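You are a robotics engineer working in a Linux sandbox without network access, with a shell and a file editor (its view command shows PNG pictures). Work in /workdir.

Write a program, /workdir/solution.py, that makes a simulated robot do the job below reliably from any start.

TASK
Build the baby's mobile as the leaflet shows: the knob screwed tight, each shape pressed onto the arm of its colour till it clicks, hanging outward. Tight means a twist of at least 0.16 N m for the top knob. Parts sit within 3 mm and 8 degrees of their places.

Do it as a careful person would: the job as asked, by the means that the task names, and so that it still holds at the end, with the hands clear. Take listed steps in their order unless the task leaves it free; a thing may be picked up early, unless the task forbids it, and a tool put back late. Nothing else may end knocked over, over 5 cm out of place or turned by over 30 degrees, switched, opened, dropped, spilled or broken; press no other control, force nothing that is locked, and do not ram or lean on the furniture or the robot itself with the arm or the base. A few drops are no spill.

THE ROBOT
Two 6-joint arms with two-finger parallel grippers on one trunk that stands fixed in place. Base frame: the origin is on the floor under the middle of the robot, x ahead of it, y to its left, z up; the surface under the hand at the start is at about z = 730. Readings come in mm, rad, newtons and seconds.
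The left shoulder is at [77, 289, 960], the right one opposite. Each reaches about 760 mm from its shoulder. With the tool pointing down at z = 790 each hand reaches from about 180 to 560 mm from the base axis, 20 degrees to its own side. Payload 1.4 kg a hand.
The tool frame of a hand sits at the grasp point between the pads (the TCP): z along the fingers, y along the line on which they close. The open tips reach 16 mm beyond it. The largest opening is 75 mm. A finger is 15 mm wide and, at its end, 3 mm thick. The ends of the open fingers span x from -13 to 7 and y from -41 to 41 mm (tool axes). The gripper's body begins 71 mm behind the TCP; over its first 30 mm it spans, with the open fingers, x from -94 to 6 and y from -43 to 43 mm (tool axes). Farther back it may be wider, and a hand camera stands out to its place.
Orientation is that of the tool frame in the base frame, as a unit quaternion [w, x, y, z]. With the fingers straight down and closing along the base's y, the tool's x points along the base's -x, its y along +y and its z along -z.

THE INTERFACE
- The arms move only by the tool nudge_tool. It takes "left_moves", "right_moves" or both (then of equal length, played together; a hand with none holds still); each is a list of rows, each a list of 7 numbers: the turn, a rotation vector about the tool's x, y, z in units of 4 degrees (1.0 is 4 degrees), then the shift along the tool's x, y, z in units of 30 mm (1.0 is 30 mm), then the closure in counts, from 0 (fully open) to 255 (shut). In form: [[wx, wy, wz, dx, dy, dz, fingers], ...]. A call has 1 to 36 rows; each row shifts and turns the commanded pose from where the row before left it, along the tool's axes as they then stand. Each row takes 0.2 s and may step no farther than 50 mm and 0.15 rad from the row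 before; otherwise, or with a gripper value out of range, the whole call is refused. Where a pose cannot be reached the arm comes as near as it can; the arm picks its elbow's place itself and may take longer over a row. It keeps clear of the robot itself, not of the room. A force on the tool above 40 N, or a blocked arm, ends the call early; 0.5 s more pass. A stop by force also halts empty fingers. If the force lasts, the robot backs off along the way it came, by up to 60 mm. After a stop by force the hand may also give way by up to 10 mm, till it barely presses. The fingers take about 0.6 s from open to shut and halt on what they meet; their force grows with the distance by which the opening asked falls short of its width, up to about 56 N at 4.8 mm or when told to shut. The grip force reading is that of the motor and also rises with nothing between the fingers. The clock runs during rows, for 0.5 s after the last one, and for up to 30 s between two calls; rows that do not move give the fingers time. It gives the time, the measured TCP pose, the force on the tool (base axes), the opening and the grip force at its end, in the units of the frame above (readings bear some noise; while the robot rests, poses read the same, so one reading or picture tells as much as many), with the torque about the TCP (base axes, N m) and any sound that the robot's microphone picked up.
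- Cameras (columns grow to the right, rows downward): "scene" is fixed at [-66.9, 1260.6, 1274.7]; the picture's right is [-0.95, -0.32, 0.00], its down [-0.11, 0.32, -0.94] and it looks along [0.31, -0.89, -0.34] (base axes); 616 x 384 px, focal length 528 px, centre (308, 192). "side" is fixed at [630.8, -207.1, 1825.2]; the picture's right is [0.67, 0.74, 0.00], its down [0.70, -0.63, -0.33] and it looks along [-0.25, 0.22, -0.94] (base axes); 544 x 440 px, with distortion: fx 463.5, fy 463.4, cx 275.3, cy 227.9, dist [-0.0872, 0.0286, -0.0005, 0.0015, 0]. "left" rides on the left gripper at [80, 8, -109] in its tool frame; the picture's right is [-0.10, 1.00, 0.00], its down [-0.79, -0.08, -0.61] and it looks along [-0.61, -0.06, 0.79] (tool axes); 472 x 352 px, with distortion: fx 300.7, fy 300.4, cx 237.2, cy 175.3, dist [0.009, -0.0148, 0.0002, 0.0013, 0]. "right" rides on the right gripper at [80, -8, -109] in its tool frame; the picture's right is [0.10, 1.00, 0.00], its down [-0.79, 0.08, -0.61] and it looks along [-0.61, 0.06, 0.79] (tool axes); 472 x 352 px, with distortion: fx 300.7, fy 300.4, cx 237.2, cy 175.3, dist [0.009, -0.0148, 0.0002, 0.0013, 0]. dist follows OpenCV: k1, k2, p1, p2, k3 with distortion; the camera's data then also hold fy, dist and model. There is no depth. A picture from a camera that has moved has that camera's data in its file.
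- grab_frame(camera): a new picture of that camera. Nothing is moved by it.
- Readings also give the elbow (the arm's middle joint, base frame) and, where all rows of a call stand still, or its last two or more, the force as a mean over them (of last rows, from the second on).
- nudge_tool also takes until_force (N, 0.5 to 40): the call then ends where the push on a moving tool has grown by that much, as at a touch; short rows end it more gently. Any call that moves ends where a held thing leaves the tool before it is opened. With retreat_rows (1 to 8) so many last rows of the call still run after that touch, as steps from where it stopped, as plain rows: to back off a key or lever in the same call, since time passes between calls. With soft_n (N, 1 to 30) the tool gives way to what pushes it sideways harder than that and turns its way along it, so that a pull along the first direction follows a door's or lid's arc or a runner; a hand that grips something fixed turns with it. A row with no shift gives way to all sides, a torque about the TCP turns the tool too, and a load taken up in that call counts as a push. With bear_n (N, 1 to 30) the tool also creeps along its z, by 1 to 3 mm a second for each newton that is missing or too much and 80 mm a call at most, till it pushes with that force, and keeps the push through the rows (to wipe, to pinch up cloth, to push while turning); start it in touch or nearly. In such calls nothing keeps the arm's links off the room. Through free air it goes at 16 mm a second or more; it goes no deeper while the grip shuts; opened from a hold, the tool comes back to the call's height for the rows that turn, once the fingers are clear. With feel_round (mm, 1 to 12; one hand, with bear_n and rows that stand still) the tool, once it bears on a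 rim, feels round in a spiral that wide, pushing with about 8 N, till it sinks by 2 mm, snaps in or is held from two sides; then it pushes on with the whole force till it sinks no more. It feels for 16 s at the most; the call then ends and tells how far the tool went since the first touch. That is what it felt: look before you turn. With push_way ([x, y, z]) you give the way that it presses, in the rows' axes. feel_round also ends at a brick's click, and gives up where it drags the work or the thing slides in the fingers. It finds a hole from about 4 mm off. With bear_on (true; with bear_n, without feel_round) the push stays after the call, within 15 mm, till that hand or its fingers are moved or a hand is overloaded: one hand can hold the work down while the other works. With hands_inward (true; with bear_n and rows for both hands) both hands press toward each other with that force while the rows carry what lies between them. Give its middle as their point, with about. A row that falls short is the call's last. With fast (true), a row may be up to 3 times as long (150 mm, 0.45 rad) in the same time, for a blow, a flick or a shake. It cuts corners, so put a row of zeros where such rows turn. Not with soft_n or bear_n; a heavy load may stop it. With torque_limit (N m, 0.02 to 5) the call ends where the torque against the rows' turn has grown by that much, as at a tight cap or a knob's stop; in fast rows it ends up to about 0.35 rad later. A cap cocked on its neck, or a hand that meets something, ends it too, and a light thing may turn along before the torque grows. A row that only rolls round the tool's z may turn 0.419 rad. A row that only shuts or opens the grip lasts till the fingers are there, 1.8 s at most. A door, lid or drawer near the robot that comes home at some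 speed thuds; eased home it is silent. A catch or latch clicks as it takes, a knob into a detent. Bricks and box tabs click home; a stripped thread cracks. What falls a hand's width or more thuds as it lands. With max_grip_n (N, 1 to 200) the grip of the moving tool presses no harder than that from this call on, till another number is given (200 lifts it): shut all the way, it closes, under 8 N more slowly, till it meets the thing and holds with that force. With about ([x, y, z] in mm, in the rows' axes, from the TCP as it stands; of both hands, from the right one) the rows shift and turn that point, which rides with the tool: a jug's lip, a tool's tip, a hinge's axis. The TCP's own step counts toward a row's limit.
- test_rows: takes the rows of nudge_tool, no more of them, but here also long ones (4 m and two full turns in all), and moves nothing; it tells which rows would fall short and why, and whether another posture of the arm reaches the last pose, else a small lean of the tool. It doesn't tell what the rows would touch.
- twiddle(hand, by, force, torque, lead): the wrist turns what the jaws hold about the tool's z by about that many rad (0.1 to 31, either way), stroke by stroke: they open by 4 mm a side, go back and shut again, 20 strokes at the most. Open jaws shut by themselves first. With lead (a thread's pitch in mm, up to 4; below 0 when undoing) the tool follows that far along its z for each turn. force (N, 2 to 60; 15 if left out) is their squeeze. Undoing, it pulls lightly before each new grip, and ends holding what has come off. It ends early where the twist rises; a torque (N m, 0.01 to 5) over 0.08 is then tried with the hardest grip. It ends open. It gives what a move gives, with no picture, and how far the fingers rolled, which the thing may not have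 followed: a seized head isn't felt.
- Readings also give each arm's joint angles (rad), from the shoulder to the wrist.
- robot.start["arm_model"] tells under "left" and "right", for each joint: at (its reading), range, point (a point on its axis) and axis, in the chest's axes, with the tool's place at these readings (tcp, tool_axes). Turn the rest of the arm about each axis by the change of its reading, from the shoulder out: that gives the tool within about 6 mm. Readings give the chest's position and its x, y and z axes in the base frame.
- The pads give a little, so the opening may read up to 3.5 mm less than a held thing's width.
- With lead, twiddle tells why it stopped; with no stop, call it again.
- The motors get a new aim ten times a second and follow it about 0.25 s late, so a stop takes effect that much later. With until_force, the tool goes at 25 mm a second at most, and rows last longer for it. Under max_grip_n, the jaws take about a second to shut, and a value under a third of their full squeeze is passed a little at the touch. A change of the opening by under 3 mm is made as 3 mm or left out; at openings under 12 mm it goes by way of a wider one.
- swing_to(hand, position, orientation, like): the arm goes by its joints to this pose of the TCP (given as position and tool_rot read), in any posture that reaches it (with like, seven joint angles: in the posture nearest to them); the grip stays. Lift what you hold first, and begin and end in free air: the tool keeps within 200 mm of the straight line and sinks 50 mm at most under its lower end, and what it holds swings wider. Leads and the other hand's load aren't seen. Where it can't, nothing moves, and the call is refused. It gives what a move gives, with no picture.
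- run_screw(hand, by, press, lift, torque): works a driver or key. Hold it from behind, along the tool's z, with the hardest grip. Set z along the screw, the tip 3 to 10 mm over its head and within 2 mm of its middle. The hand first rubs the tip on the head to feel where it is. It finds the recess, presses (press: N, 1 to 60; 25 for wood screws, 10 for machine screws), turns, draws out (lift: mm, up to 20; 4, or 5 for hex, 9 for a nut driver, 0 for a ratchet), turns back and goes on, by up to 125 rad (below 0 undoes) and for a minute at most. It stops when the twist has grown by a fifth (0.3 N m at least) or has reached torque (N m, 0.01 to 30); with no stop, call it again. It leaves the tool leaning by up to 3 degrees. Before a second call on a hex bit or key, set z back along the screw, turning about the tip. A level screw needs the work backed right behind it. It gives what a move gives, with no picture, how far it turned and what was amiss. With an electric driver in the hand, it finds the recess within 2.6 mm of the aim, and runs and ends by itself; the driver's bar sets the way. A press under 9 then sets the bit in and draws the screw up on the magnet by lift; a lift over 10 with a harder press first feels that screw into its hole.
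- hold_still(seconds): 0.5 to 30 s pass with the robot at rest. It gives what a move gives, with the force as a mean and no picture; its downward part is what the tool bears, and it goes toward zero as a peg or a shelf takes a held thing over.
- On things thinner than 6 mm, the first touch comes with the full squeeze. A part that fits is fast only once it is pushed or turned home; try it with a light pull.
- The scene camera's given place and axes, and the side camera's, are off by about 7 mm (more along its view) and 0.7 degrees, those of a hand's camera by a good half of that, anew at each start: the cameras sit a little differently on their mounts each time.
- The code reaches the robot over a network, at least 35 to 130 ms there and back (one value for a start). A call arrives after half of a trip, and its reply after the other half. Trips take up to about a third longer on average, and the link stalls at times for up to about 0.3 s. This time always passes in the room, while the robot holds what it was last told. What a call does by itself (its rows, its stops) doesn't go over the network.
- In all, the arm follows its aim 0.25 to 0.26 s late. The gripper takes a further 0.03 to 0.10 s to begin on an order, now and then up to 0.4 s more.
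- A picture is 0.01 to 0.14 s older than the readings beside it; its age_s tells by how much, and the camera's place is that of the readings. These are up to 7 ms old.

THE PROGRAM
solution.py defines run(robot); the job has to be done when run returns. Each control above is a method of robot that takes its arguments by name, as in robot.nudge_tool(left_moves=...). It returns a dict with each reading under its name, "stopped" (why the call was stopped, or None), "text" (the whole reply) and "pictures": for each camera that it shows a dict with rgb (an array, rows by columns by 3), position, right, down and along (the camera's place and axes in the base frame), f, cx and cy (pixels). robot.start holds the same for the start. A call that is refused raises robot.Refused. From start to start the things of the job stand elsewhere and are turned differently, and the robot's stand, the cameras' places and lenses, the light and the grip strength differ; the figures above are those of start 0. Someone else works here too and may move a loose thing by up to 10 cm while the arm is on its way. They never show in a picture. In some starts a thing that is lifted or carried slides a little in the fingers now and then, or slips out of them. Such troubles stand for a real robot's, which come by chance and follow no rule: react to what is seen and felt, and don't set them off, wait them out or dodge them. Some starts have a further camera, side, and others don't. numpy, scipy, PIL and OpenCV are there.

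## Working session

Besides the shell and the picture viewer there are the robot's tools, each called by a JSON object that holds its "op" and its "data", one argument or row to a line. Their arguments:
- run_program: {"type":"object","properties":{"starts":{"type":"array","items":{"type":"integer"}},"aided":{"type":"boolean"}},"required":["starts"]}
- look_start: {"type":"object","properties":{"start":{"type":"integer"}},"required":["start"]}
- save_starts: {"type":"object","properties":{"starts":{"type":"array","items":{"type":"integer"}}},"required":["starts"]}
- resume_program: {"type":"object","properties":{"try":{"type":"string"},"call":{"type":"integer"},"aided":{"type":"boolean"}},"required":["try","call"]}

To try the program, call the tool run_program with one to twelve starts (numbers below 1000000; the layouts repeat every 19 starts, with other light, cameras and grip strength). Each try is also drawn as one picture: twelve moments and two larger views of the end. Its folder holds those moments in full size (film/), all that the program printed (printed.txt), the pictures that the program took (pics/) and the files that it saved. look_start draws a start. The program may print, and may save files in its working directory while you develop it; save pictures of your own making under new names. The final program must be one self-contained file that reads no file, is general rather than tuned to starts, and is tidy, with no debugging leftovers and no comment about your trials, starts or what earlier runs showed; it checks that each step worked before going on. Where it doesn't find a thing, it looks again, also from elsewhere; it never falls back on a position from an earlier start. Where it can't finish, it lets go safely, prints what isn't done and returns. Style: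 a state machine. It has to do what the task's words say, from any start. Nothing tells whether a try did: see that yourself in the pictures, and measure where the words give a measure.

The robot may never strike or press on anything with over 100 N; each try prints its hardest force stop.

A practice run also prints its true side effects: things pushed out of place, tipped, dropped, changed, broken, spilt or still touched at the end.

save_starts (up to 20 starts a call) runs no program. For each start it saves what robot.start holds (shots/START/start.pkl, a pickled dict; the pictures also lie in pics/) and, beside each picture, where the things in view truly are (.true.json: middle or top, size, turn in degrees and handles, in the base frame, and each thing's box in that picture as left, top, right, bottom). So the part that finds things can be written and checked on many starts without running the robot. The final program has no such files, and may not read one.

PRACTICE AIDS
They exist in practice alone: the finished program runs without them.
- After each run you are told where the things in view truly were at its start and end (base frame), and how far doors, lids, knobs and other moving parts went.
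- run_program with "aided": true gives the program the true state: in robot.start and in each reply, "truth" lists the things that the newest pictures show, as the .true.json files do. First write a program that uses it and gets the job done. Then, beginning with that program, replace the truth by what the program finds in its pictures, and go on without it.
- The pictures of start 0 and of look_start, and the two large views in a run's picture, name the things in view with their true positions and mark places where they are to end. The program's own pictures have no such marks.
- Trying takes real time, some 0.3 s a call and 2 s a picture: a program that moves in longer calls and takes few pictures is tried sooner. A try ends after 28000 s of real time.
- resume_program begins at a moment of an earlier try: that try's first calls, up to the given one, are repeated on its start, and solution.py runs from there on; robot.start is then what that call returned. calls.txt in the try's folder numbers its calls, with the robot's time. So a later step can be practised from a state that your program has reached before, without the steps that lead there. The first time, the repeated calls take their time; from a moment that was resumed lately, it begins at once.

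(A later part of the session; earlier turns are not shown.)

```bash
cd /workdir; python3 - <<'EOF'
p='src/f_plan.py';s=open(p).read()
a=s.index('Grasps = namedtuple');b=s.index('def posture_cost')
s=s[:a]+'''# A pinch is a frame with its y along the fingers' line. Only with a firm one can a part be put on its seat.
Pinch = namedtuple("Pinch", "pose width cost firm", defaults=(0.0, True))
Grasps = namedtuple("Grasps", "tools widths points costs firm")
FINGER_PLAY = 5.0  # how far each finger stands off a thing before and after it is gripped
# Where on the pads the pinched point may lie (x and z in the tool frame), and a cost.
PAD_POINTS = [(0, 7, 0), (0, 10, 0.1), (0.5, 12.5, 0.2), (3, 9, 0.3), (3, 12.5, 0.4), (-2.5, 12.5, 0.4)]


def kind(name):
    return "arm" if name in ARMS else "shape" if name in SHAPES else name


def plate_pinches(shape):
    """Pinches across a shape's plate whose width hardly changes if the fingers are a little off."""
    corners = np.array(plate_outline(shape))
    outline = np.linspace(corners, np.roll(corners, 1, 0), 20).reshape(-1, 2)
    outline = np.column_stack([np.full(len(outline), PLATE_X), outline])
    for azimuth in range(0, 360, 15):
        pose = frame(outline.mean(0)) @ spin(AHEAD, azimuth)
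        _, along, aside = carried(inverse(pose), outline).T
        for offset in (0, -4, 4, -8, 8):
            bands = [along[np.abs(aside - offset - error) < 6.5] for error in (-2.5, 0, 2.5)]
            before, (low, high), after = np.array([(band.min(), band.max()) for band in bands])
            if np.abs(after - before).max() < 2.2:
                yield Pinch(pose @ shift(0, (low + high) / 2, offset), high - low, 0.5, False)
                break


def pinches_of(name):
    def level(point, azimuths, *rest):
        return [Pinch(frame(point) @ spin(UP, azimuth - 90), *rest) for azimuth in azimuths]

    if name == "mast":
        return [pinch for z in (70, 95, 120, 145) for width, start, cost in ((20.1, 0, 0), (23.2, 30, 0.3))
                for pinch in level((0, 0, z), range(start, 360, 60), width, cost + abs(z - 95) / 80)]
    if name in ARMS:
        return level((0, 0, 6), (60, 120, 240, 300), 32.4) + level((34, 0, 6), (90, 270), 17.8, 0.4) + level(
            (-34, 0, 6), (90, 270), 17.8, 0.4)
    if name in SHAPES:
        cap = [pinch for turn in (0, -20, 20, -40, 40) for pinch in level((0, 0, 8), (90 + turn, 270 + turn), 18, abs(turn) / 60)]
        ends = [Pinch(shift(z=CAP_HEIGHT / 2) @ spin(AHEAD, turn), CAP_HEIGHT, 0.5, False) for turn in (-90, 90)]
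        stem = [pinch for z in (-4, -16) for pinch in level((PLATE_X, 0, z), (90, 270), 5.6, 0.6, False)]
        return cap + ends + stem + list(plate_pinches(name))
    height, width = {"foot": (36, 44.4), "disc": (5.5, 52), "knob": (12, 29.2)}[name]
    return level((0, 0, height), range(0, 360, 15), width)


@lru_cache(maxsize=None)
def grasps_of(name):
    """The tool's poses in the part's frame at which only the pads touch it."""
    shell, found = MODELS[name].shell[::2], []
    for pinch in pinches_of(name):
        for pitch in range(0, 360, 10):
            for x, z, pad_cost in PAD_POINTS if pinch.firm else PAD_POINTS[1:3]:
                tool = pinch.pose @ spin(LEFT, pitch) @ shift(-x, 0, -z)
                near = carried(inverse(tool), shell)
                if BODY_PIECES.distance(near[::3]).min() > 6 and all(
                        finger_distance(near, pinch.width + extra).min() > 0.3 for extra in (1.6, 2 * FINGER_PLAY)):
                    found.append((tool, pinch.width, pinch.pose[:3, 3], pinch.cost + pad_cost, pinch.firm))
    return Grasps(*(np.array(column) for column in zip(*found)))


'''+s[b:]
s=s.replace('''    pinch = carried(world.pose(name), np.array(PINCHES[kind(name)][0][0], float))
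    return np.maximum(FOOT_RADIUS + 14 - off_things(world, [name], sites), reach - norm((sites - pinch)[..., :2], axis=-1))''',
'''    distance = norm((sites - world.pose(name)[:3, 3])[..., :2], axis=-1)
    return np.maximum(FOOT_RADIUS + 14 - off_things(world, [name], sites), reach - distance)''')
s=s.replace('''Transfer = namedtuple("Transfer", "side grasp width pinch goal cost")''','''Transfer = namedtuple("Transfer", "side grasp width point firm goal cost")''')
s=s.replace('''            self.grasps = Grasps(inverse(world.value[name])[None], np.array([held_by.width]), held_by.pinch[None], np.zeros(1))
''','''            only = inverse(world.value[name]), held_by.width, held_by.point, 0.0, held_by.firm
            self.grasps = Grasps(*(np.array([entry]) for entry in only))
''')
a=s.index('            tools = place.pose @ self.grasps.tools\n');b=s.index('    def estimate')
s=s[:a]+'''            tools = place.pose @ self.grasps.tools
            lowest = (tools[:, 2, :3] @ gripper_corners(0).T).min(1) + tools[:, 2, 3]
            lowest -= np.abs(tools[:, 2, 1]) * (self.grasps.widths / 2 + FINGER_PLAY)
            above = lowest - self.world.ground(carried(place.pose, MODELS[self.name].cloud[:60])).max()
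            cost = np.select([above > 1.6, above > 0.8, above > -10], [0, 0.2, 1], np.inf)
            cost += tilt_cost(self.name, tools, place.seat) + np.where(self.grasps.firm | (not place.seat), 0, np.inf)
            tools = tools[np.isfinite(cost)]
            ways = np.stack([tools, shift(z=place.rise + 5) @ tools, tools @ shift(z=-BACK_OFF)])
            cost[np.isfinite(cost)] += posture_cost(self.world.rough_joints(side, ways)).max(0)
            self.known[key] = cost, set()
        return self.known[key][0]

    def clear(self, side, place, k):
        """Whether a grasp's cost is final. If not, it is raised as the hand is hemmed in there, on its way in or up."""
        costs = self.costs(side, place)
        if place is None or k in self.known[side, place.pose.tobytes()][1]:
            return True
        self.known[side, place.pose.tobytes()][1].add(k)
        tool, opening = place.pose @ self.grasps.tools[k], self.grasps.widths[k] + 2 * FINGER_PLAY
        ways = [way for part in (1, 0.3, 0.65) for way in (tool @ shift(z=-part * BACK_OFF), shift(z=part * place.rise) @ tool)]
        least = FAR
        for each in [tool] + ways:
            gaps = self.obstacles[side].gaps(self.world.rough_joints(side, each), opening, each) - GRASP_GAPS
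            if not gaps.min() >= 0:
                costs[k] = np.inf
                return False
            least = min(least, gaps[1], gaps[2])
        costs[k] += max(0, 1 - least / 4)
        return least >= 4

'''+s[b:]
s=s.replace('''return Transfer(side, self.grasps.tools[k], self.grasps.widths[k], self.grasps.pinches[k], goal, cost)''',
'''tool, width, point, _, firm = (column[k] for column in self.grasps)
                return Transfer(side, tool, width, point, firm, goal, cost)''')
s=s.replace('GRASP_GAPS = np.array([0.8, 2.5, 10, -FAR])','GRASP_GAPS = np.array([0.8, 1.5, 8, -FAR])')
s=s.replace('''    def gaps(self, joints, opening):
        """The least gaps of the gripper to the ground, of the gripper to things, of the rest of the arm and of its load."""
        points, axes, tool = self.world.chain(self.side, joints)
''','''    def gaps(self, joints, opening, tool=None):
        """The least gaps of the gripper to the ground, of the gripper to things, of the rest of the arm and of its load."""
        points, axes, at_joints = self.world.chain(self.side, joints)
        tool = at_joints if tool is None else tool
''')
open(p,'w').write(s)
p='src/c_mesh.py';s=open(p).read()
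s=s.replace('KNOB_RADIUS, KNOB_HEIGHT, CAP_RADIUS, CAP_HEIGHT = 14.6, 25.0, 9.0, 12.5','KNOB_HEIGHT, CAP_RADIUS, CAP_HEIGHT, PLATE_X = 25.0, 9.0, 12.5, 19.0')
open(p,'w').write(s)
EOF
sed -i 's/^        if sum(a.sum() for a,_ in r)<8:/        if sum(a.sum() for a,_ in r)<14:/' dev/p5.py
cat > dev/p6.py <<'EOF'
for n in SHAPES:
    t=time.time();G=grasps_of(n);print(n,len(G.tools),G.firm.sum(),[(round(np.degrees(np.arctan2(p.pose[2,1],p.pose[1,1]))),round(p.width)) for p in plate_pinches(n)][:12],round(time.time()-t,1))
EOF
dev/r.sh dev/p6.py; time dev/two.sh dev/p5.py $(seq 0 18) | sed 's/np.float64//g; s/l reach 0 ok 0 why .0 0 0 0. best ()//'
```

```text
cloud 1749 985 [(0, 55), (15, 55), (30, 49), (45, 45), (60, 39), (75, 35), (90, 33), (105, 35), (120, 39), (135, 45), (150, 49), (165, 55)] 0.7
fish 1825 1005 [(0, 55), (15, 56), (30, 52), (45, 34), (60, 31), (75, 30), (90, 29), (105, 31), (120, 32), (135, 33), (150, 52), (165, 56)] 0.7
moon 1697 1000 [(0, 20), (15, 20), (30, 19), (45, 51), (60, 51), (75, 51), (90, 51), (105, 51), (120, 51), (135, 51), (150, 19), (165, 20)] 0.7
star 1760 1012 [(0, 52), (15, 45), (30, 52), (45, 52), (75, 52), (90, 45), (105, 52), (135, 52), (150, 52), (165, 45), (180, 52), (-165, 45)] 0.7
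heart 1985 1008 [(0, 52), (15, 51), (30, 48), (45, 44), (60, 44), (75, 48), (90, 45), (105, 48), (120, 44), (135, 44), (150, 48), (165, 51)] 0.8
sun 1983 963 [(0, 48), (15, 53), (30, 52), (45, 53), (60, 53), (75, 51), (90, 53), (105, 51), (120, 53), (135, 53), (150, 52), (165, 53)] 0.9
0 star [ 595. -158.  747.] ['', 'r reach 138 ok 7 why [ 75 131   3   0] best ((5.4, 5.6, 56.1, 120.0), (0.3))']
1 star [ 547. -227.  747.] ['', 'r reach 62 ok 12 why [ 7 50  0  0] best ((19.2, 20.7, 57.3, 120.0), (0.3))']
1 heart [ 311. -265.  747.] ['l reach 70 ok 0 why [57  5 70  0] best ((-6.0, 28.5, -2.7, 120.0), (1.6))', 'r reach 121 ok 6 why [87 72 58  0] best ((10.6, 12.0, 10.2, 120.0), (0.4))']
2 star [ 593. -395.  744.] ['', 'r reach 56 ok 2 why [34 51  9  0] best ((10.1, 3.1, 58.1, 120.0), (0.3))']
3 star [593. -60. 748.] ['l reach 8 ok 0 why [8 8 8 0] best ((-5.6, -14.6, -11.4, 120.0), (1.7))', 'r reach 128 ok 5 why [ 77 122   7   0] best ((6.0, 5.1, 52.0, 120.0), (0.9))']
3 sun [ 359. -143.  748.] ['l reach 192 ok 0 why [112 190 152   0] best ((5.8, -0.4, 12.8, 120.0), (0.3))', 'r reach 306 ok 1 why [151 301 158   0] best ((16.2, 0.6, 50.4, 120.0), (0.2))']
4 star [ 453. -330.  748.] ['', 'r reach 157 ok 12 why [ 74 144   0   0] best ((16.2, 8.0, 68.7, 120.0), (0.2))']
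4 sun [ 287. -332.  748.] ['', 'r reach 196 ok 11 why [107 167  43   0] best ((19.3, 11.1, 14.0, 120.0), (0.2))']
5 sun [ 252. -390.  748.] ['', 'r reach 189 ok 5 why [ 93 142  45   0] best ((1.6, 2.7, 26.9, 120.0), (0.2))']
6 sun [ 279. -486.  749.] ['', 'r reach 211 ok 4 why [ 70  69 143   0] best ((16.4, 7.7, 7.3, 120.0), (0.1))']
7 star [ 430. -361.  748.] ['', 'r reach 150 ok 12 why [ 61 138   1   0] best ((16.7, 11.8, 79.5, 120.0), (0.1))']
8 moon [ 513. -390.  761.] ['', 'r reach 268 ok 0 why [ 69 223  11   0] best ((-1.1, 5.2, 54.1, 120.0), (1.4))']
8 star [ 437. -447.  748.] ['', 'r reach 273 ok 11 why [ 99 262   6   0] best ((16.2, 5.8, 67.5, 120.0), (0.2))']
11 star [ 654. -193.  739.] ['', 'r reach 92 ok 4 why [50 78  7  0] best ((9.9, 9.6, 46.4, 120.0), (0.3))']
12 moon [ 469. -442.  762.] ['', 'r reach 337 ok 0 why [112 333   6   0] best ((17.2, -0.9, 65.8, 120.0), (0.2))']
13 star [ 505. -144.  747.] ['l reach 29 ok 0 why [22 15 29  0] best ((1.5, 15.0, -25.2, 120.0), (0.5))', 'r reach 83 ok 11 why [49 46 52  0] best ((10.5, 28.5, 23.0, 120.0), (1.3))']
13 heart [ 231. -178.  747.] ['l reach 73 ok 2 why [52  0 71  0] best ((4.1, 10.0, 5.9, 120.0), (0.4))', 'r reach 136 ok 4 why [ 98  28 113   0] best ((6.3, 8.8, 12.1, 120.0), (0.2))']
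13 sun [ 322. -266.  747.] ['l reach 28 ok 0 why [14 28 10  0] best ((-2.5, -6.7, 14.7, 120.0), (1.7))', 'r reach 299 ok 0 why [125 295  34   0] best ((-2.3, -3.3, 24.2, 120.0), (1.4))']
14 star [ 570. -322.  739.] ['', 'r reach 158 ok 10 why [ 93 146   2   0] best ((10.7, 8.7, 64.7, 120.0), (0.2))']
14 sun [ 245. -413.  748.] ['', 'r reach 199 ok 9 why [100 126  59   0] best ((1.7, 27.2, 20.4, 120.0), (0.3))']
15 star [ 491. -209.  748.] ['l reach 34 ok 0 why [17 33 34  0] best ((2.1, -8.8, -14.9, 120.0), (0.6))', 'r reach 274 ok 0 why [104 269  16   0] best ((-2.6, 0.4, 57.7, 120.0), (1.4))']
18 moon [ 648. -203.  756.] ['', 'r reach 49 ok 13 why [12 31  0  0] best ((11.6, 5.3, 45.5, 120.0), (0.8))']
18 star [ 645. -104.  739.] ['l reach 28 ok 0 why [21  0 28  0] best ((-3.4, 28.5, -19.4, 120.0), (1.9))', 'r reach 16 ok 0 why [16  2  6  0] best ((-3.1, 28.5, 28.4, 120.0), (1.9))']
real	1m49.836s
user	3m31.396s
sys	0m0.191s
```

```bash
cd /workdir; dev/r.sh dev/map.py map 8 12 13 15 18 11
```

```text
(no output)
```

View /workdir/v/a.png

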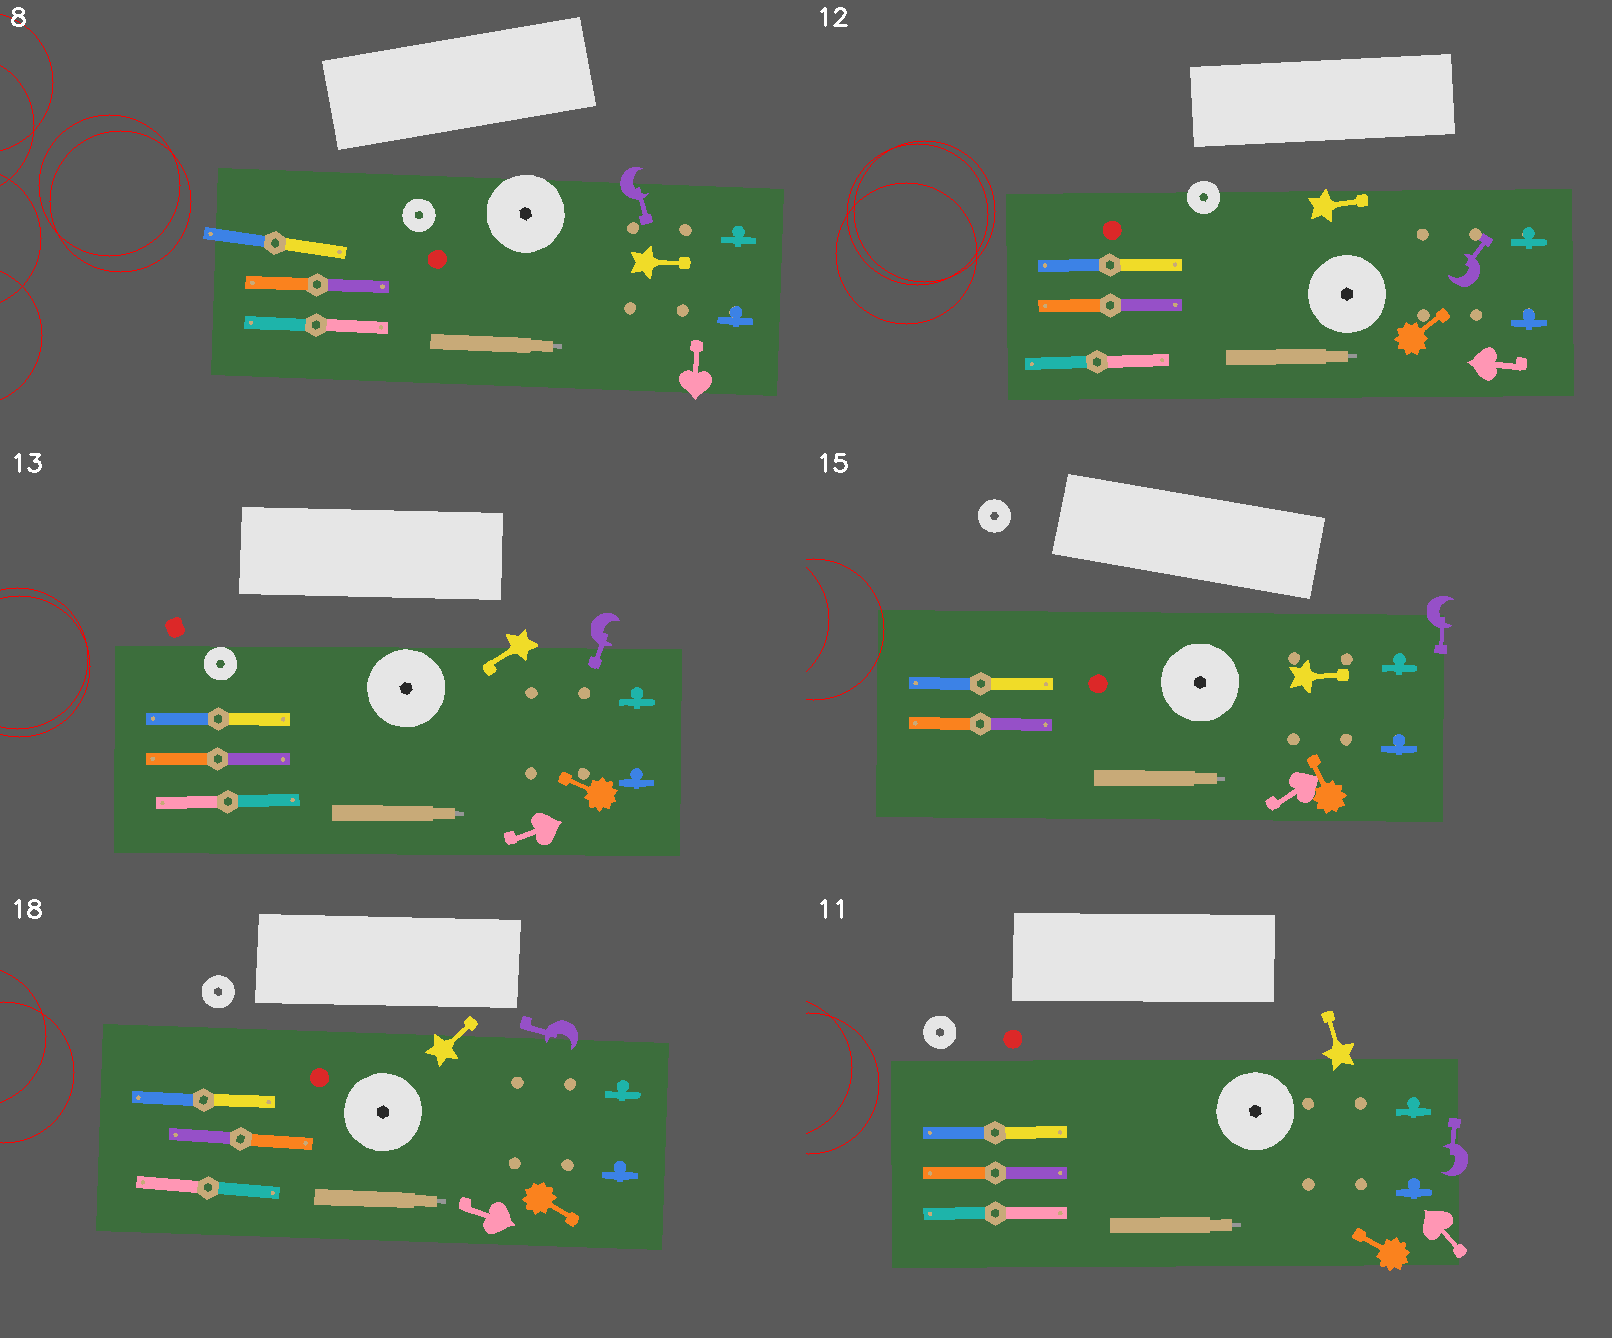

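```bash
cd /workdir; python3 - <<'EOF'
p='src/f_plan.py';s=open(p).read()
s=s.replace('''            if np.abs(after - before).max() < 2.2:
                yield Pinch(pose @ shift(0, (low + high) / 2, offset), high - low, 0.5, False)
                break
''','''            if np.abs(after - before).max() < 2.2:
                for tilt in (0, -12, 12):
                    middle = pose @ shift(0, (low + high) / 2, offset) @ spin(UP, tilt)
                    yield Pinch(middle, high - low + abs(tilt) / 30, 0.5 + abs(tilt) / 60, False, abs(tilt) * (high - low) / 115)
                break
''')
s=s.replace('''# A pinch is a frame with its y along the fingers' line. Only with a firm one can a part be put on its seat.
Pinch = namedtuple("Pinch", "pose width cost firm", defaults=(0.0, True))''','''# A pinch is a frame with its y along the fingers' line. Only with a firm one can a part be put on its seat. Its skew
# tells how far the part lies toward the tip of one finger.
Pinch = namedtuple("Pinch", "pose width cost firm skew", defaults=(0.0, True, 0.0))''')
s=s.replace('''            for x, z, pad_cost in PAD_POINTS if pinch.firm else PAD_POINTS[1:3]:
                tool = pinch.pose @ spin(LEFT, pitch) @ shift(-x, 0, -z)
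''','''            for x, z, pad_cost in PAD_POINTS if pinch.firm else ((0, 10, 0), (0.5, 12.5, 0.15), (0.5, 14.5, 0.4)):
                tool = pinch.pose @ spin(LEFT, pitch) @ shift(-x, 0, pinch.skew - z)
''')
s=s.replace("np.select([above > 1.6, above > 0.8, above > -10], [0, 0.2, 1], np.inf)","np.select([above > 1.6, above > 0.3, above > -10], [0, 0.2, 1], np.inf)")
s=s.replace('GRASP_GAPS = np.array([0.8, 1.5, 8, -FAR])','GRASP_GAPS = np.array([0.3, 1.5, 8, -FAR])')
open(p,'w').write(s)
EOF
sed -i 's/<14:/<25:/' dev/p5.py
dev/r.sh dev/p6.py | cut -c1-30; time dev/two.sh dev/p5.py 2 3 5 6 8 11 12 13 15 18 | sed 's/np.float64//g; s/l reach 0 ok 0 why .0 0 0 0. best ()//'
```

```text
cloud 3771 985 [(0, 55), (0, 5
fish 3964 1005 [(0, 55), (0, 5
moon 3659 1000 [(0, 20), (0, 2
star 3834 1012 [(0, 52), (0, 5
heart 4919 1008 [(0, 52), (0, 
sun 4972 963 [(0, 48), (0, 48)
2 star [ 593. -395.  744.] ['', 'r reach 66 ok 3 why [38 58  9  0] best ((12.3, 4.7, 58.3, 120.0), (0.3))']
3 star [593. -60. 748.] ['l reach 15 ok 0 why [15 15 15  0] best ((-3.8, -12.6, -10.7, 120.0), (1.7))', 'r reach 284 ok 7 why [203 277  10   0] best ((6.5, 5.1, 52.0, 120.0), (0.9))']
3 sun [ 359. -143.  748.] ['l reach 534 ok 0 why [308 521 422   0] best ((3.3, -0.3, 19.1, 120.0), (0.3))', 'r reach 736 ok 4 why [399 708 421   0] best ((18.5, 1.3, 51.3, 120.0), (0.2))']
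5 sun [ 252. -390.  748.] ['', 'r reach 560 ok 22 why [323 457 120   0] best ((4.0, 3.2, 26.9, 120.0), (0.2))']
6 sun [ 279. -486.  749.] ['', 'r reach 477 ok 11 why [206 106 367   0] best ((18.9, 9.7, 9.3, 120.0), (0.1))']
8 moon [ 513. -390.  761.] ['', 'r reach 332 ok 12 why [104 252  11   0] best ((1.4, 5.3, 54.3, 120.0), (0.4))']
8 star [ 437. -447.  748.] ['', 'r reach 592 ok 18 why [350 570  17   0] best ((21.5, 13.0, 77.7, 120.0), (0.3))']
11 star [ 654. -193.  739.] ['', 'r reach 213 ok 18 why [107 181  19   0] best ((10.4, 9.6, 46.4, 120.0), (0.3))']
12 moon [ 469. -442.  762.] ['', 'r reach 457 ok 2 why [182 448   8   0] best ((0.2, 1.4, 54.6, 120.0), (0.4))']
13 sun [ 322. -266.  747.] ['l reach 49 ok 0 why [25 49 10  0] best ((-0.7, -6.2, 13.9, 120.0), (1.7))', 'r reach 703 ok 0 why [367 670  90   0] best ((-1.3, 1.8, -1.8, 120.0), (1.5))']
15 star [ 491. -209.  748.] ['l reach 83 ok 0 why [57 80 83  0] best ((-2.4, 0.3, -13.2, 120.0), (1.6))', 'r reach 567 ok 0 why [328 557  51   0] best ((-0.1, 0.5, 59.4, 120.0), (1.4))']
18 moon [ 648. -203.  756.] ['', 'r reach 75 ok 16 why [27 55  0  0] best ((12.1, 5.3, 45.5, 120.0), (0.8))']
18 star [ 645. -104.  739.] ['l reach 61 ok 0 why [45  0 61  0] best ((-1.6, 28.5, -17.5, 120.0), (1.9))', 'r reach 57 ok 0 why [57  3 15  0] best ((-1.1, 28.5, 28.4, 120.0), (1.9))']
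real	2m30.265s
user	4m11.852s
sys	0m0.220s
```

```bash
cd /workdir; ls runs | tail -30 | tr '\n' ' '; cat dev/dbg.py dev/show.py dev/g3.py | head -110; ls v | head -50
```

```text
017_start0 018_start0 019_start0 020_start0 021_start0 022_start0 023_start0 024_start0 025_start0 026_start0 027_start0 028_start0 029_start0 030_start0 031_start1 031_start10 031_start2 031_start4 031_start5 031_start6 031_start8 031_start9 032_start30 032_start31 032_start32 032_start33 032_start34 032_start35 032_start36 032_start37 import sys,glob
sys.path.insert(0,'/workdir')
from mont import mont
class _D: n=0;clock=0;lines=[];truth={}
DEV=_D()
def log(*a): print(*a)
def overlay(s,scale=2,names=None,crop=None,dots=True):
    im=cv2.resize((255*s.picture.rgb[:LAST_ROW+20,:,::-1].clip(0,1)**.8).astype(np.uint8),None,fx=scale,fy=scale,interpolation=cv2.INTER_CUBIC)
    for n in (names or s.world.things()) if dots else []:
        if n not in s.world: continue
        T=s.world.relative(s.camera,n);o=s.picture.outline(MODELS[n],T,s.screens(n,T))
        if len(o.points)==0: continue
        for u,k in zip(s.picture.pixels(carried(T,o.points)),o.outer):
            cv2.circle(im,tuple(np.round((u+.5)*scale-.5).astype(int).tolist()),1 if scale>2.5 else 0,((255,0,255) if k else (255,255,0)) if n in s.matches else (0,0,255),-1)
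    if crop: im=im[int(crop[1]*scale):int(crop[3]*scale),int(crop[0]*scale):int(crop[2]*scale)]
    return im
PAL=np.array([(0,0,0),(0,90,0),(110,170,210),(255,255,255),(180,160,255),(0,0,255),(0,130,255),(0,255,255),(170,200,0),(255,80,0),(200,0,150),(128,128,128)],np.uint8)
def middle_of(w,n): return carried(w.pose(n),MODELS[n].middle)
def rundir(r): return sorted(glob.glob(f'/workdir/runs/{r}*'))[0]
def pics_of(r):
    f=open(rundir(r)+'/pics.pkl','rb');out={}
    while True:
        try: e=pickle.load(f)
        except EOFError: return out
        out[e[0]]=e
def sight_of(e,world=None):
    w=loads(e[2])
    if world is not None:
        for s in SIDES: world.read(s,w.joints[s],w.opening[s])
        w=world
    DEV.truth=e[5]
    if not hasattr(w,'balance'): w.balance=dict.fromkeys(SIDES,np.ones(3,np.float32))
    return Sight(w,e[1],dict(e[3],rgb=cv2.imdecode(e[4],1)))
def job_of(r,n):
    c=pickle.load(open(rundir(r)+'/cks.pkl','rb'));return loads(c[max(k for k in c if k<=n)])
# show.py RUN cols scale "n1,n2" [crop] [raw|lab] : pictures with the outlines after study
P=pics_of(sys.argv[1]);cols=int(sys.argv[2]);sc=float(sys.argv[3]);ns=list(P) if sys.argv[4]=='all' else [int(x) for x in sys.argv[4].split(',')]
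crop=eval(sys.argv[5]) if len(sys.argv)>5 else None;mode=sys.argv[6] if len(sys.argv)>6 else ''
ims=[]
for n in ns:
    s=sight_of(P[min(k for k in P if k>=n)])
    if 'board' in s.world and mode!='raw' and mode!='pre': s.study()
    c=crop
    if isinstance(crop,tuple) and isinstance(crop[0],str):
        u=s.picture.pixels(carried(s.world.relative(s.camera,crop[0]),np.array(crop[2] if len(crop)>2 else MODELS[crop[0]].middle,float)));u=np.clip(u,crop[1],np.array([472,282])-crop[1]).round();c=(*(u-crop[1]),*(u+crop[1]))
    im=overlay(s,sc,crop=c,dots=mode!='raw');cv2.putText(im,f'{n} {s.side}',(4,14),0,.5,(255,255,255),1);ims.append(im)
    if mode=='lab': ims.append(cv2.resize(PAL[s.picture.labels[:282]],None,fx=sc,fy=sc,interpolation=0))
    if mode=='both': ims.append(overlay(s,sc,crop=c,dots=False))
mont(ims,'v/a.png',cols)
exec(open('dev/km3.py').read().split("if __name__")[0])
exec(open('dev/cal2.py').read().replace("OBJ[k]['m']","p.m").replace("campri=(30,.2)","campri=(1e-3,1e-6)"))
def fingermask(p):
    m=np.zeros((p.h,p.w),np.uint8);m[265:]=1;return m
import glob
ZS=[16,9,-3,-20,-40,-56]
G=dict(ks=0,y0=0,dx=0,dz=0)
for i,(xf,xb,yi,yo) in enumerate([(7,-3,0,2.5),(7,-10,0,4.5),(7,-20,0,8),(7.5,-36,0,13),(8,-60,1.5,20),(8.5,-95,2.5,24)]): G.update({f'f{i}':xf,f'g{i}':xf,f'b{i}':xb,f'i{i}':yi,f'j{i}':yi,f'o{i}':yo,f'z{i}':ZS[i]})
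def finger(G,op):
    R=[np.array([(G[f'b{i}'],G[f'j{i}'],G[f'z{i}']),(G[f'f{i}'],G[f'i{i}'],G[f'z{i}']),(G[f'g{i}'],G[f'o{i}'],G[f'z{i}']),(G[f'b{i}'],G[f'o{i}'],G[f'z{i}'])])+[0,op/2+G['ks']*(op-75)/75,0] for i in range(5,-1,-1)]
    return Model([(loft([r+[G['dx'],G['y0'],G['dz']] for r in R]),'dark'),(loft([r[::-1]*[1,-1,1]+[-G['dx'],G['y0'],-G['dz']] for r in R]),'dark')],3)
pics=[];OBJ={}
def add(p,key,op,sig,x=np.zeros(6)):
    p.T0=np.eye(4);p.T=np.eye(4);p.m=op;p.objs=[key];pics.append(p)
    T=inv(T4(*camT(key[1]))@ex(x))
    if key not in OBJ: OBJ[key]=dict(T=T,T0=T.copy(),sig=sig)
X={k:fit(k,['off','g','e','base'])[0][:6] for k in D}
for i,p in load('007_start13').items():
    if p.o['tag'] in('own','stand'): add(p,('start13',p.side),p.o['both'][p.side+'_opening'],[.7]*3+[.002]*3,X['start13',p.side])
for st in ('start3','start18'):
    for i,p in list(load('004_'+st).items())[::8]: add(p,(st,p.side),74.9,[.7]*3+[.002]*3,X[st,p.side])
for s in range(19):
    if s in(3,13,18): continue
    d=pickle.load(open(f'shots/{s}/start.pkl','rb'))
    for side in SG: add(Pic(d['pictures'][side],side),(s,side),74.9,[2.5]*3+[.005]*3)
ops={p.m for p in pics};build=lambda G:{o:finger(G,o) for o in ops}
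# coarse start for the uncalibrated cameras
M=build(G)
for p in pics:
    o=OBJ[p.objs[0]]
    if isinstance(p.objs[0][0],int):
        R=render(p,[(M[p.m],o['T'])],20)!=255;hsv=cv2.cvtColor(p.im/255,cv2.COLOR_RGB2HSV);g=(p.im[...,1]-p.im[...,0])/(p.im.sum(2)+10)
        b=np.where((hsv[...,2]<.3)&(g<.04),1,-1).astype(np.float32);b[265:]=0
        sc=cv2.matchTemplate(R.astype(np.float32),b,cv2.TM_CCORR);y,x=np.unravel_index(sc.argmax(),sc.shape);o['T']=T4([(20-x)*.33,(20-y)*.33,0],np.eye(3))@o['T']
bundle(pics,OBJ,G,[],build,(5,4,3))
free=[k for k in G if k not in('i0','j0','z5','z0')]
for k in range(4): bundle(pics,OBJ,G,free,build,(4,3,3,2,2,1.2,1,.8)[2*k:],gsig=.5)
M=build(G)
E=np.array([ln(inv(T4(*camT(k[1])))@inv(o['T'])) for k,o in OBJ.items()])*[1,1,1,57.3,57.3,57.3];print('mean',E.mean(0),'sd',E.std(0));print(E[:16]);(np.array([X[k] for k in list(OBJ)[:6]])*[1,1,1,57.3,57.3,57.3])
print(np.array([p.res for p in pics]))
print([[round(float(G[f'{a}{i}']),1) for a in 'zbfgjio'] for i in range(6)])
pickle.dump(G,open('dev/g3.pkl','wb'))
for p in pics: p.raw=(255*(p.raw/255.)**.6).astype(np.uint8)
mont([draw(p,[(M[p.m],OBJ[p.objs[0]]['T'])],2,(60,110,420,330)) for p in [pics[i] for i in (0,3,5,11,-1,-6)]],'v/a.png',2)
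a.png
b.png
```

```bash
cd /workdir; cat > dev/g4.py <<'EOF'
ims=[];seen=[]
for r in ['%03d'%k for k in range(12,31)]:
    try: P=pics_of(r)
    except Exception as e: continue
    for n,e in P.items():
        w=loads(e[2]);o=OTHER[e[1]];T=w.relative((e[1],'camera'),o)
        c=carried(T,np.array([-40,0,-65.]))
        if c[2]<60 or c[2]>330: continue
        u=c[:2]/c[2]*300+(237,175)
        if not(70<u[0]<400 and 30<u[1]<150): continue
        d=unit(inverse(T)[:3,3]-(-40,0,-65))
        if any(d@x>0.95 for x in seen): continue
        seen.append(d);s=sight_of(e)
        im=cv2.resize((255*s.picture.rgb[:,:,::-1].clip(0,1)**.5).astype(np.uint8),None,fx=2,fy=2,interpolation=cv2.INTER_CUBIC)
        for b,col in ((box(-96,11,-51,51,-109,-57),(0,0,255)),(box(-94,6,-43,43,-101,-71),(0,255,255))):
            V=(s.picture.pixels(carried(T,b[0]))*2).astype(int)
            for i in range(4):
                for a,bb in ((i,(i+1)%4),(4+i,4+(i+1)%4),(i,i+4)): cv2.line(im,tuple(V[a].tolist()),tuple(V[bb].tolist()),col,1)
        x0=int(np.clip(u[0]*2-250,0,444));ims.append(im[:420,x0:x0+500]);print(r,n,d,c[2])
mont(ims[:6],'v/a.png',3)
EOF
dev/r.sh dev/g4.py
```

```text
017 115 [-0.4  -0.9   0.18] 163.9802519596492
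018 110 [-0.59 -0.8  -0.07] 142.63906089149225
018 185 [-0.33  0.92  0.2 ] 187.4836073819112
029 525 [-0.24  0.95 -0.18] 243.2196018723992
```

View /workdir/v/a.png

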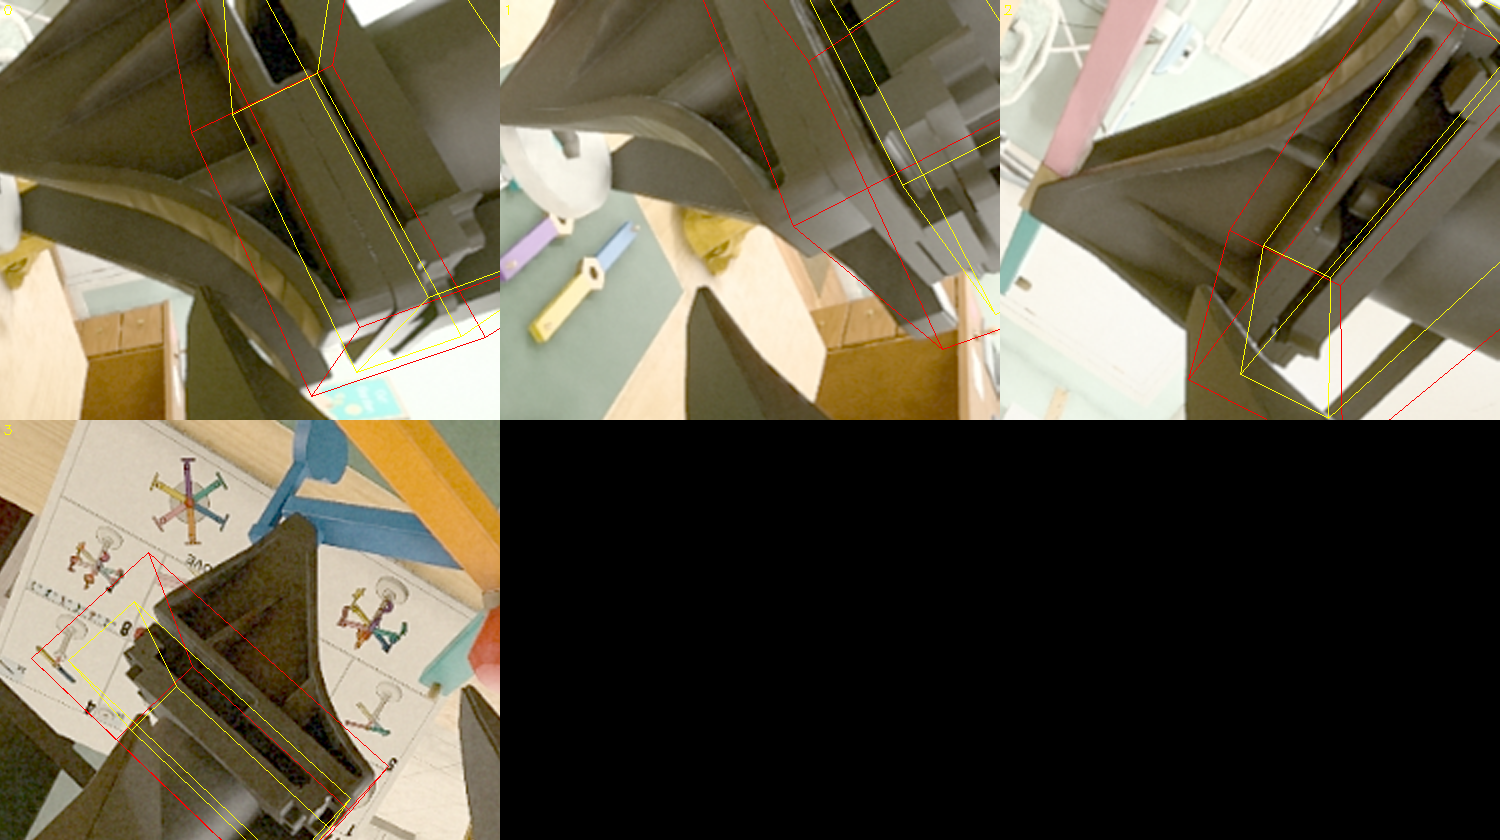

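```bash
cd /workdir; python3 - <<'EOF'
p='src/f_plan.py';s=open(p).read()
s=s.replace("body = [box(-96, 11, -51, 51, -109, -57), put","body = [box(-95, 7, -44, 44, -109, -70), put")
s=s.replace("((0, 10, 0), (0.5, 12.5, 0.15), (0.5, 14.5, 0.4)):","((0, 10, 0), (0.5, 13, 0.15), (0.5, 15.5, 0.6)):")
s=s.replace("stem = [pinch for z in (-4, -16) for pinch in level((PLATE_X, 0, z), (90, 270), 5.6, 0.6, False)]",
"""stem = [pinch for z in (0, -10, -20) for turn, width in ((0, 5.6), (-22, 7.6), (22, 7.6))
                for pinch in level((PLATE_X, 0, z), (90 + turn, 270 + turn), width, 0.5 + abs(turn) / 30, False)]""")
open(p,'w').write(s)
EOF
dev/r.sh dev/p6.py | cut -c1-20; time dev/two.sh dev/p5.py 2 3 12 13 15 18 | sed 's/np.float64//g; s/l reach 0 ok 0 why .0 0 0 0. best ()//'
```

```text
cloud 4467 1009 [(0,
fish 4633 1026 [(0, 
moon 3974 1010 [(0, 
star 4361 1024 [(0, 
heart 5521 1024 [(0,
sun 5506 975 [(0, 48
3 star [593. -60. 748.] ['l reach 15 ok 0 why [15 15 15  0] best ((-3.1, -4.2, -10.4, 120.0), (1.7))', 'r reach 347 ok 12 why [198 329  12   0] best ((15.3, 12.1, 55.9, 120.0), (0.3))']
12 moon [ 469. -442.  762.] ['', 'r reach 513 ok 21 why [218 470  11   0] best ((22.3, 4.3, 59.9, 120.0), (0.2))']
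13 sun [ 322. -266.  747.] ['l reach 77 ok 7 why [33 70 14  0] best ((16.3, 1.6, 51.7, 120.0), (0.5))', 'r reach 836 ok 7 why [379 785 103   0] best ((2.0, 4.4, 17.3, 120.0), (0.3))']
18 moon [ 648. -203.  756.] ['', 'r reach 78 ok 18 why [28 54  0  0] best ((15.3, 12.3, 48.1, 120.0), (0.7))']
real	1m53.356s
user	3m34.322s
sys	0m0.174s
```

```bash
cd /workdir; cat dev/replay.py; cat dev/surveys.txt; cat > /tmp/h.py <<'EOF'
import pickle,glob,collections
keys=collections.Counter()
for f in sorted(glob.glob('runs/0[123]*/calls.pkl')):
    try: C=pickle.load(open(f,'rb'))
    except Exception: continue
    for n,name,kw,o in C:
        for k in o:
            if not k.startswith(('left_','right_','chest','clock','truth','text')): keys[k,str(o[k])[:110]]+=1
for k,v in keys.most_common(32): print(v,k)
import json
for t in json.load(open('shots/3/pics/000_scene.true.json')) if glob.glob('shots/3/pics/000_scene.true.json') else []: pass
print(glob.glob('shots/3/pics/*'))
EOF
python3 /tmp/h.py; cat dev/x1.py mk.py lg
```

```text
# replay.py RUN... : the survey on stored pictures; saves dev/worlds/RUN.pkl
import os
os.makedirs('dev/worlds',exist_ok=True)
for r in sys.argv[1:]:
    P=list(pics_of(r).values());w=World();T={}
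    for e in P: T.update(e[5])
    for e in P[:2]:
        s=sight_of(e,w);s.calibrate_mount();s.calibrate_colours()
    S=[sight_of(e,w) for e in P[2:4]]
    for s in S: s.calibrate_mount()
    assert find_board(w,S)
    def take(s):
        s.study();s.note_clutter()
        if 'leaflet' not in w: s.find_leaflet()
    for s in S: take(s)
    for e in P[4:]: take(sight_of(e,w))
    for side in SIDES: w.read(side,PARKED,75.)
    DEV.truth=T;E=errors(w)
    bad=[x for x in E.split('; ') if max(abs(int(v)) for v in x.split('[')[1][:-1].split())>4]
    print(r,'missing',[n for n in MODELS if n not in w],'off',bad,'clutter',len(w.clutter),flush=True)
    open(f'dev/worlds/{int(r.split("start")[1])%19}.pkl','wb').write(dumps((w,T)))
008_start0 008_start3 008_start7 031_start1 031_start10 031_start2 031_start4 031_start5 031_start6 031_start8 031_start9 032_start30 032_start31 032_start32 032_start33 032_start34 032_start35 032_start36 032_start37
1804 ('stopped', 'None')
575 ('taken', '')
203 ("left joints allow a turn about the tool's z of", '[2.094, -2.094]')
64 ("right joints allow a turn about the tool's z of", '[2.094, -2.094]')
54 ("left joints allow a turn about the tool's z of", '[2.269, -2.094]')
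54 ("right joints allow a turn about the tool's z of", '[2.094, -2.269]')
47 ("left joints allow a turn about the tool's z of", '[2.967, -1.222]')
47 ("right joints allow a turn about the tool's z of", '[3.316, -0.698]')
44 ("left joints allow a turn about the tool's z of", '[3.316, -0.873]')
39 ("right joints allow a turn about the tool's z of", '[1.92, -2.269]')
37 ("left joints allow a turn about the tool's z of", '[2.269, -1.745]')
32 ("left joints allow a turn about the tool's z of", '[2.269, -1.92]')
30 ("left joints allow a turn about the tool's z of", '[1.92, -2.269]')
25 ("right joints allow a turn about the tool's z of", '[2.269, -1.92]')
23 ("left joints allow a turn about the tool's z of", '[1.396, 0.0]')
23 ("left joints allow a turn about the tool's z of", '[3.491, -0.698]')
22 ("left joints allow a turn about the tool's z of", '[1.047, -3.142]')
19 ("right joints allow a turn about the tool's z of", '[1.745, -2.443]')
19 ("left joints allow a turn about the tool's z of", '[1.396, -2.793]')
18 ("right joints allow a turn about the tool's z of", '[1.92, -1.92]')
18 ("left joints allow a turn about the tool's z of", '[3.665, -0.524]')
17 ("left joints allow a turn about the tool's z of", '[1.222, -2.967]')
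15 ("left joints allow a turn about the tool's z of", '[3.142, -1.047]')
13 ("left joints allow a turn about the tool's z of", '[1.92, -1.92]')
13 ("left joints allow a turn about the tool's z of", '[1.92, -2.094]')
13 ("left joints allow a turn about the tool's z of", '[0.0, -4.189]')
13 ("left joints allow a turn about the tool's z of", '[0.175, -0.175]')
12 ("left joints allow a turn about the tool's z of", '[1.745, -2.269]')
12 ("left joints allow a turn about the tool's z of", '[0.175, -4.014]')
12 ("left joints allow a turn about the tool's z of", '[0.349, -3.84]')
11 ("left joints allow a turn about the tool's z of", '[2.618, -1.571]')
10 ('left hand out of reach, approached as far as the arm can', "row 1 (row 1: the arm would meet the robot's body; short by 4.0 mm and 0.0 rad)")
['shots/3/pics/000_scene.png', 'shots/3/pics/000_left.json', 'shots/3/pics/000_left.png', 'shots/3/pics/000_side.true.json', 'shots/3/pics/000_scene.json', 'shots/3/pics/000_scene.true.json', 'shots/3/pics/000_right.true.json', 'shots/3/pics/000_right.png', 'shots/3/pics/000_left.true.json', 'shots/3/pics/000_side.json', 'shots/3/pics/000_right.json', 'shots/3/pics/000_side.png']
EXP_AT=lambda j: j.state=='choose'
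def experiment(j): say('missing',[n for n in MODELS if n not in j.world])
#!/usr/bin/env python3
"""mk.py [-r RUN CALL] [exp.py] : builds a development solution.py"""
import sys,glob,pickle,base64
a=sys.argv[1:];s=''.join(open(f).read().rstrip('\n')+'\n\n\n' for f in sorted(glob.glob('src/[a-z]_*.py')))+open('dev/wrap.py').read()
if a and a[0]=='-r':
    run=glob.glob(f'runs/{a[1]}*')[0];c=pickle.load(open(run+'/cks.pkl','rb'));n=int(a[2]);n=max(k for k in c if k<=n);a=a[3:]
    s+=f'RESUME=({n},{base64.b64encode(c[n])!r})\n';print('resume',run,n)
for f in a: s+=open(f).read()
open('solution.py','w').write(s);compile(s,'solution.py','exec')
#!/bin/bash
# lg RUN [from-pattern] [width]
cut -c1-${3:-170} /workdir/runs/$1*/log.txt | grep -v 'look#' | sed 's/np.float64//g; s/array//g; s/  */ /g' | sed -n "/${2:-.}/,\$p"
```

```bash
cd /workdir; cat > /tmp/h.py <<'EOF'
import pickle,glob,collections,json
keys=collections.Counter()
for f in sorted(glob.glob('runs/0[123]*/calls.pkl')):
    try: C=pickle.load(open(f,'rb'))
    except Exception: continue
    for n,name,kw,o in C:
        for k in o:
            if not k.startswith(('left_','right_','chest','clock','truth','text')) and 'allow a turn' not in k: keys[k,str(o[k])[:130]]+=1
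for k,v in keys.most_common(22): print(v,k)
T=json.load(open('shots/3/pics/000_side.true.json'))
T=T if isinstance(T,list) else T.get('things',T)
for t in T:
    if not any(s in t['name'] for s in ('hanging','arm','post')): print({k:v for k,v in t.items() if k!='box'})
EOF
python3 /tmp/h.py
```

```text
1804 ('stopped', 'None')
575 ('taken', '')
10 ('left hand out of reach, approached as far as the arm can', "row 1 (row 1: the arm would meet the robot's body; short by 4.0 mm and 0.0 rad)")
9 ('left hand out of reach, approached as far as the arm can', "row 1 (row 1: the arm would meet the robot's body; short by 4.0 mm and 0.017 rad)")
5 ('stopped', 'the arm has no room for the strokes')
3 ('stopped', 'the wrist has no room to roll')
3 ('fingers rolled', '0.0')
3 ('strokes', '0')
3 ('left hand out of reach, approached as far as the arm can', 'row 2 (row 2: joint 6 at its end (1 is at the shoulder); short by 6.0 mm and 0.017 rad)')
3 ('strokes', '3')
2 ('left hand out of reach, approached as far as the arm can', 'row 3 (row 3: joint 6 at its end (1 is at the shoulder); short by 3.0 mm and 0.017 rad)')
2 ('left hand out of reach, approached as far as the arm can', 'row 1 (row 1: joint 6 at its end (1 is at the shoulder); short by 3.0 mm and 0.0 rad)')
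2 ('left hand out of reach, approached as far as the arm can', 'row 2 (row 2: joint 6 at its end (1 is at the shoulder); short by 5.0 mm and 0.017 rad)')
2 ('left hand out of reach, approached as far as the arm can', 'row 2 (row 2: joint 6 at its end (1 is at the shoulder); short by 5.0 mm and 0.0 rad)')
2 ('strokes', '5')
1 ('left hand out of reach, approached as far as the arm can', 'row 7 (row 7: the arm would meet the other arm; short by 0.0 mm and 0.052 rad)')
1 ('left hand out of reach, approached as far as the arm can', 'row 1 (row 1: the arm would meet the other arm; short by 0.0 mm and 0.052 rad)')
1 ('left hand out of reach, approached as far as the arm can', 'row 1 (row 1: the arm would meet the other arm; short by 1.0 mm and 0.052 rad)')
1 ('left hand out of reach, approached as far as the arm can', 'row 1 (row 1: the arm would meet the other arm; short by 2.0 mm and 0.052 rad)')
1 ('left hand out of reach, approached as far as the arm can', 'row 1 (row 1: the arm would meet the other arm; short by 4.0 mm and 0.052 rad)')
1 ('left hand out of reach, approached as far as the arm can', "row 23 (row 23: the arm would meet the robot's body; short by 4.0 mm and 0.0 rad)")
1 ('left hand out of reach, approached as far as the arm can', "row 1 (row 1: the arm would meet the robot's body; short by 3.0 mm and 0.017 rad)")
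{'name': 'weighted foot', 'centre': [527.0, 101.0, 760.0], 'size': [124.0, 124.0, 42.0], 'yaw': -84.0, 'tilt': 0, 'foot_top_z': [739.0, 781.0]}
{'name': 'mobile mast', 'centre': [327.0, 118.0, 749.0], 'size': [20.0, 23.0, 210.0], 'yaw': 117.0, 'tilt': 90, 'foot_top_z': [739.0, 759.0]}
{'name': 'hub disc', 'centre': [582.0, 327.0, 743.0], 'size': [52.0, 52.0, 8.0], 'yaw': -23.0, 'tilt': 0, 'foot_top_z': [739.0, 747.0]}
{'name': 'top knob', 'centre': [461.0, 230.0, 751.0], 'size': [30.0, 30.0, 25.0], 'yaw': 28.0, 'tilt': 0, 'foot_top_z': [739.0, 764.0]}
{'name': 'green project board', 'centre': [427.0, 119.0, 782.0], 'size': [920.0, 340.0, 104.0], 'yaw': -90.0, 'tilt': 0, 'foot_top_z': [730.0, 834.0]}
```

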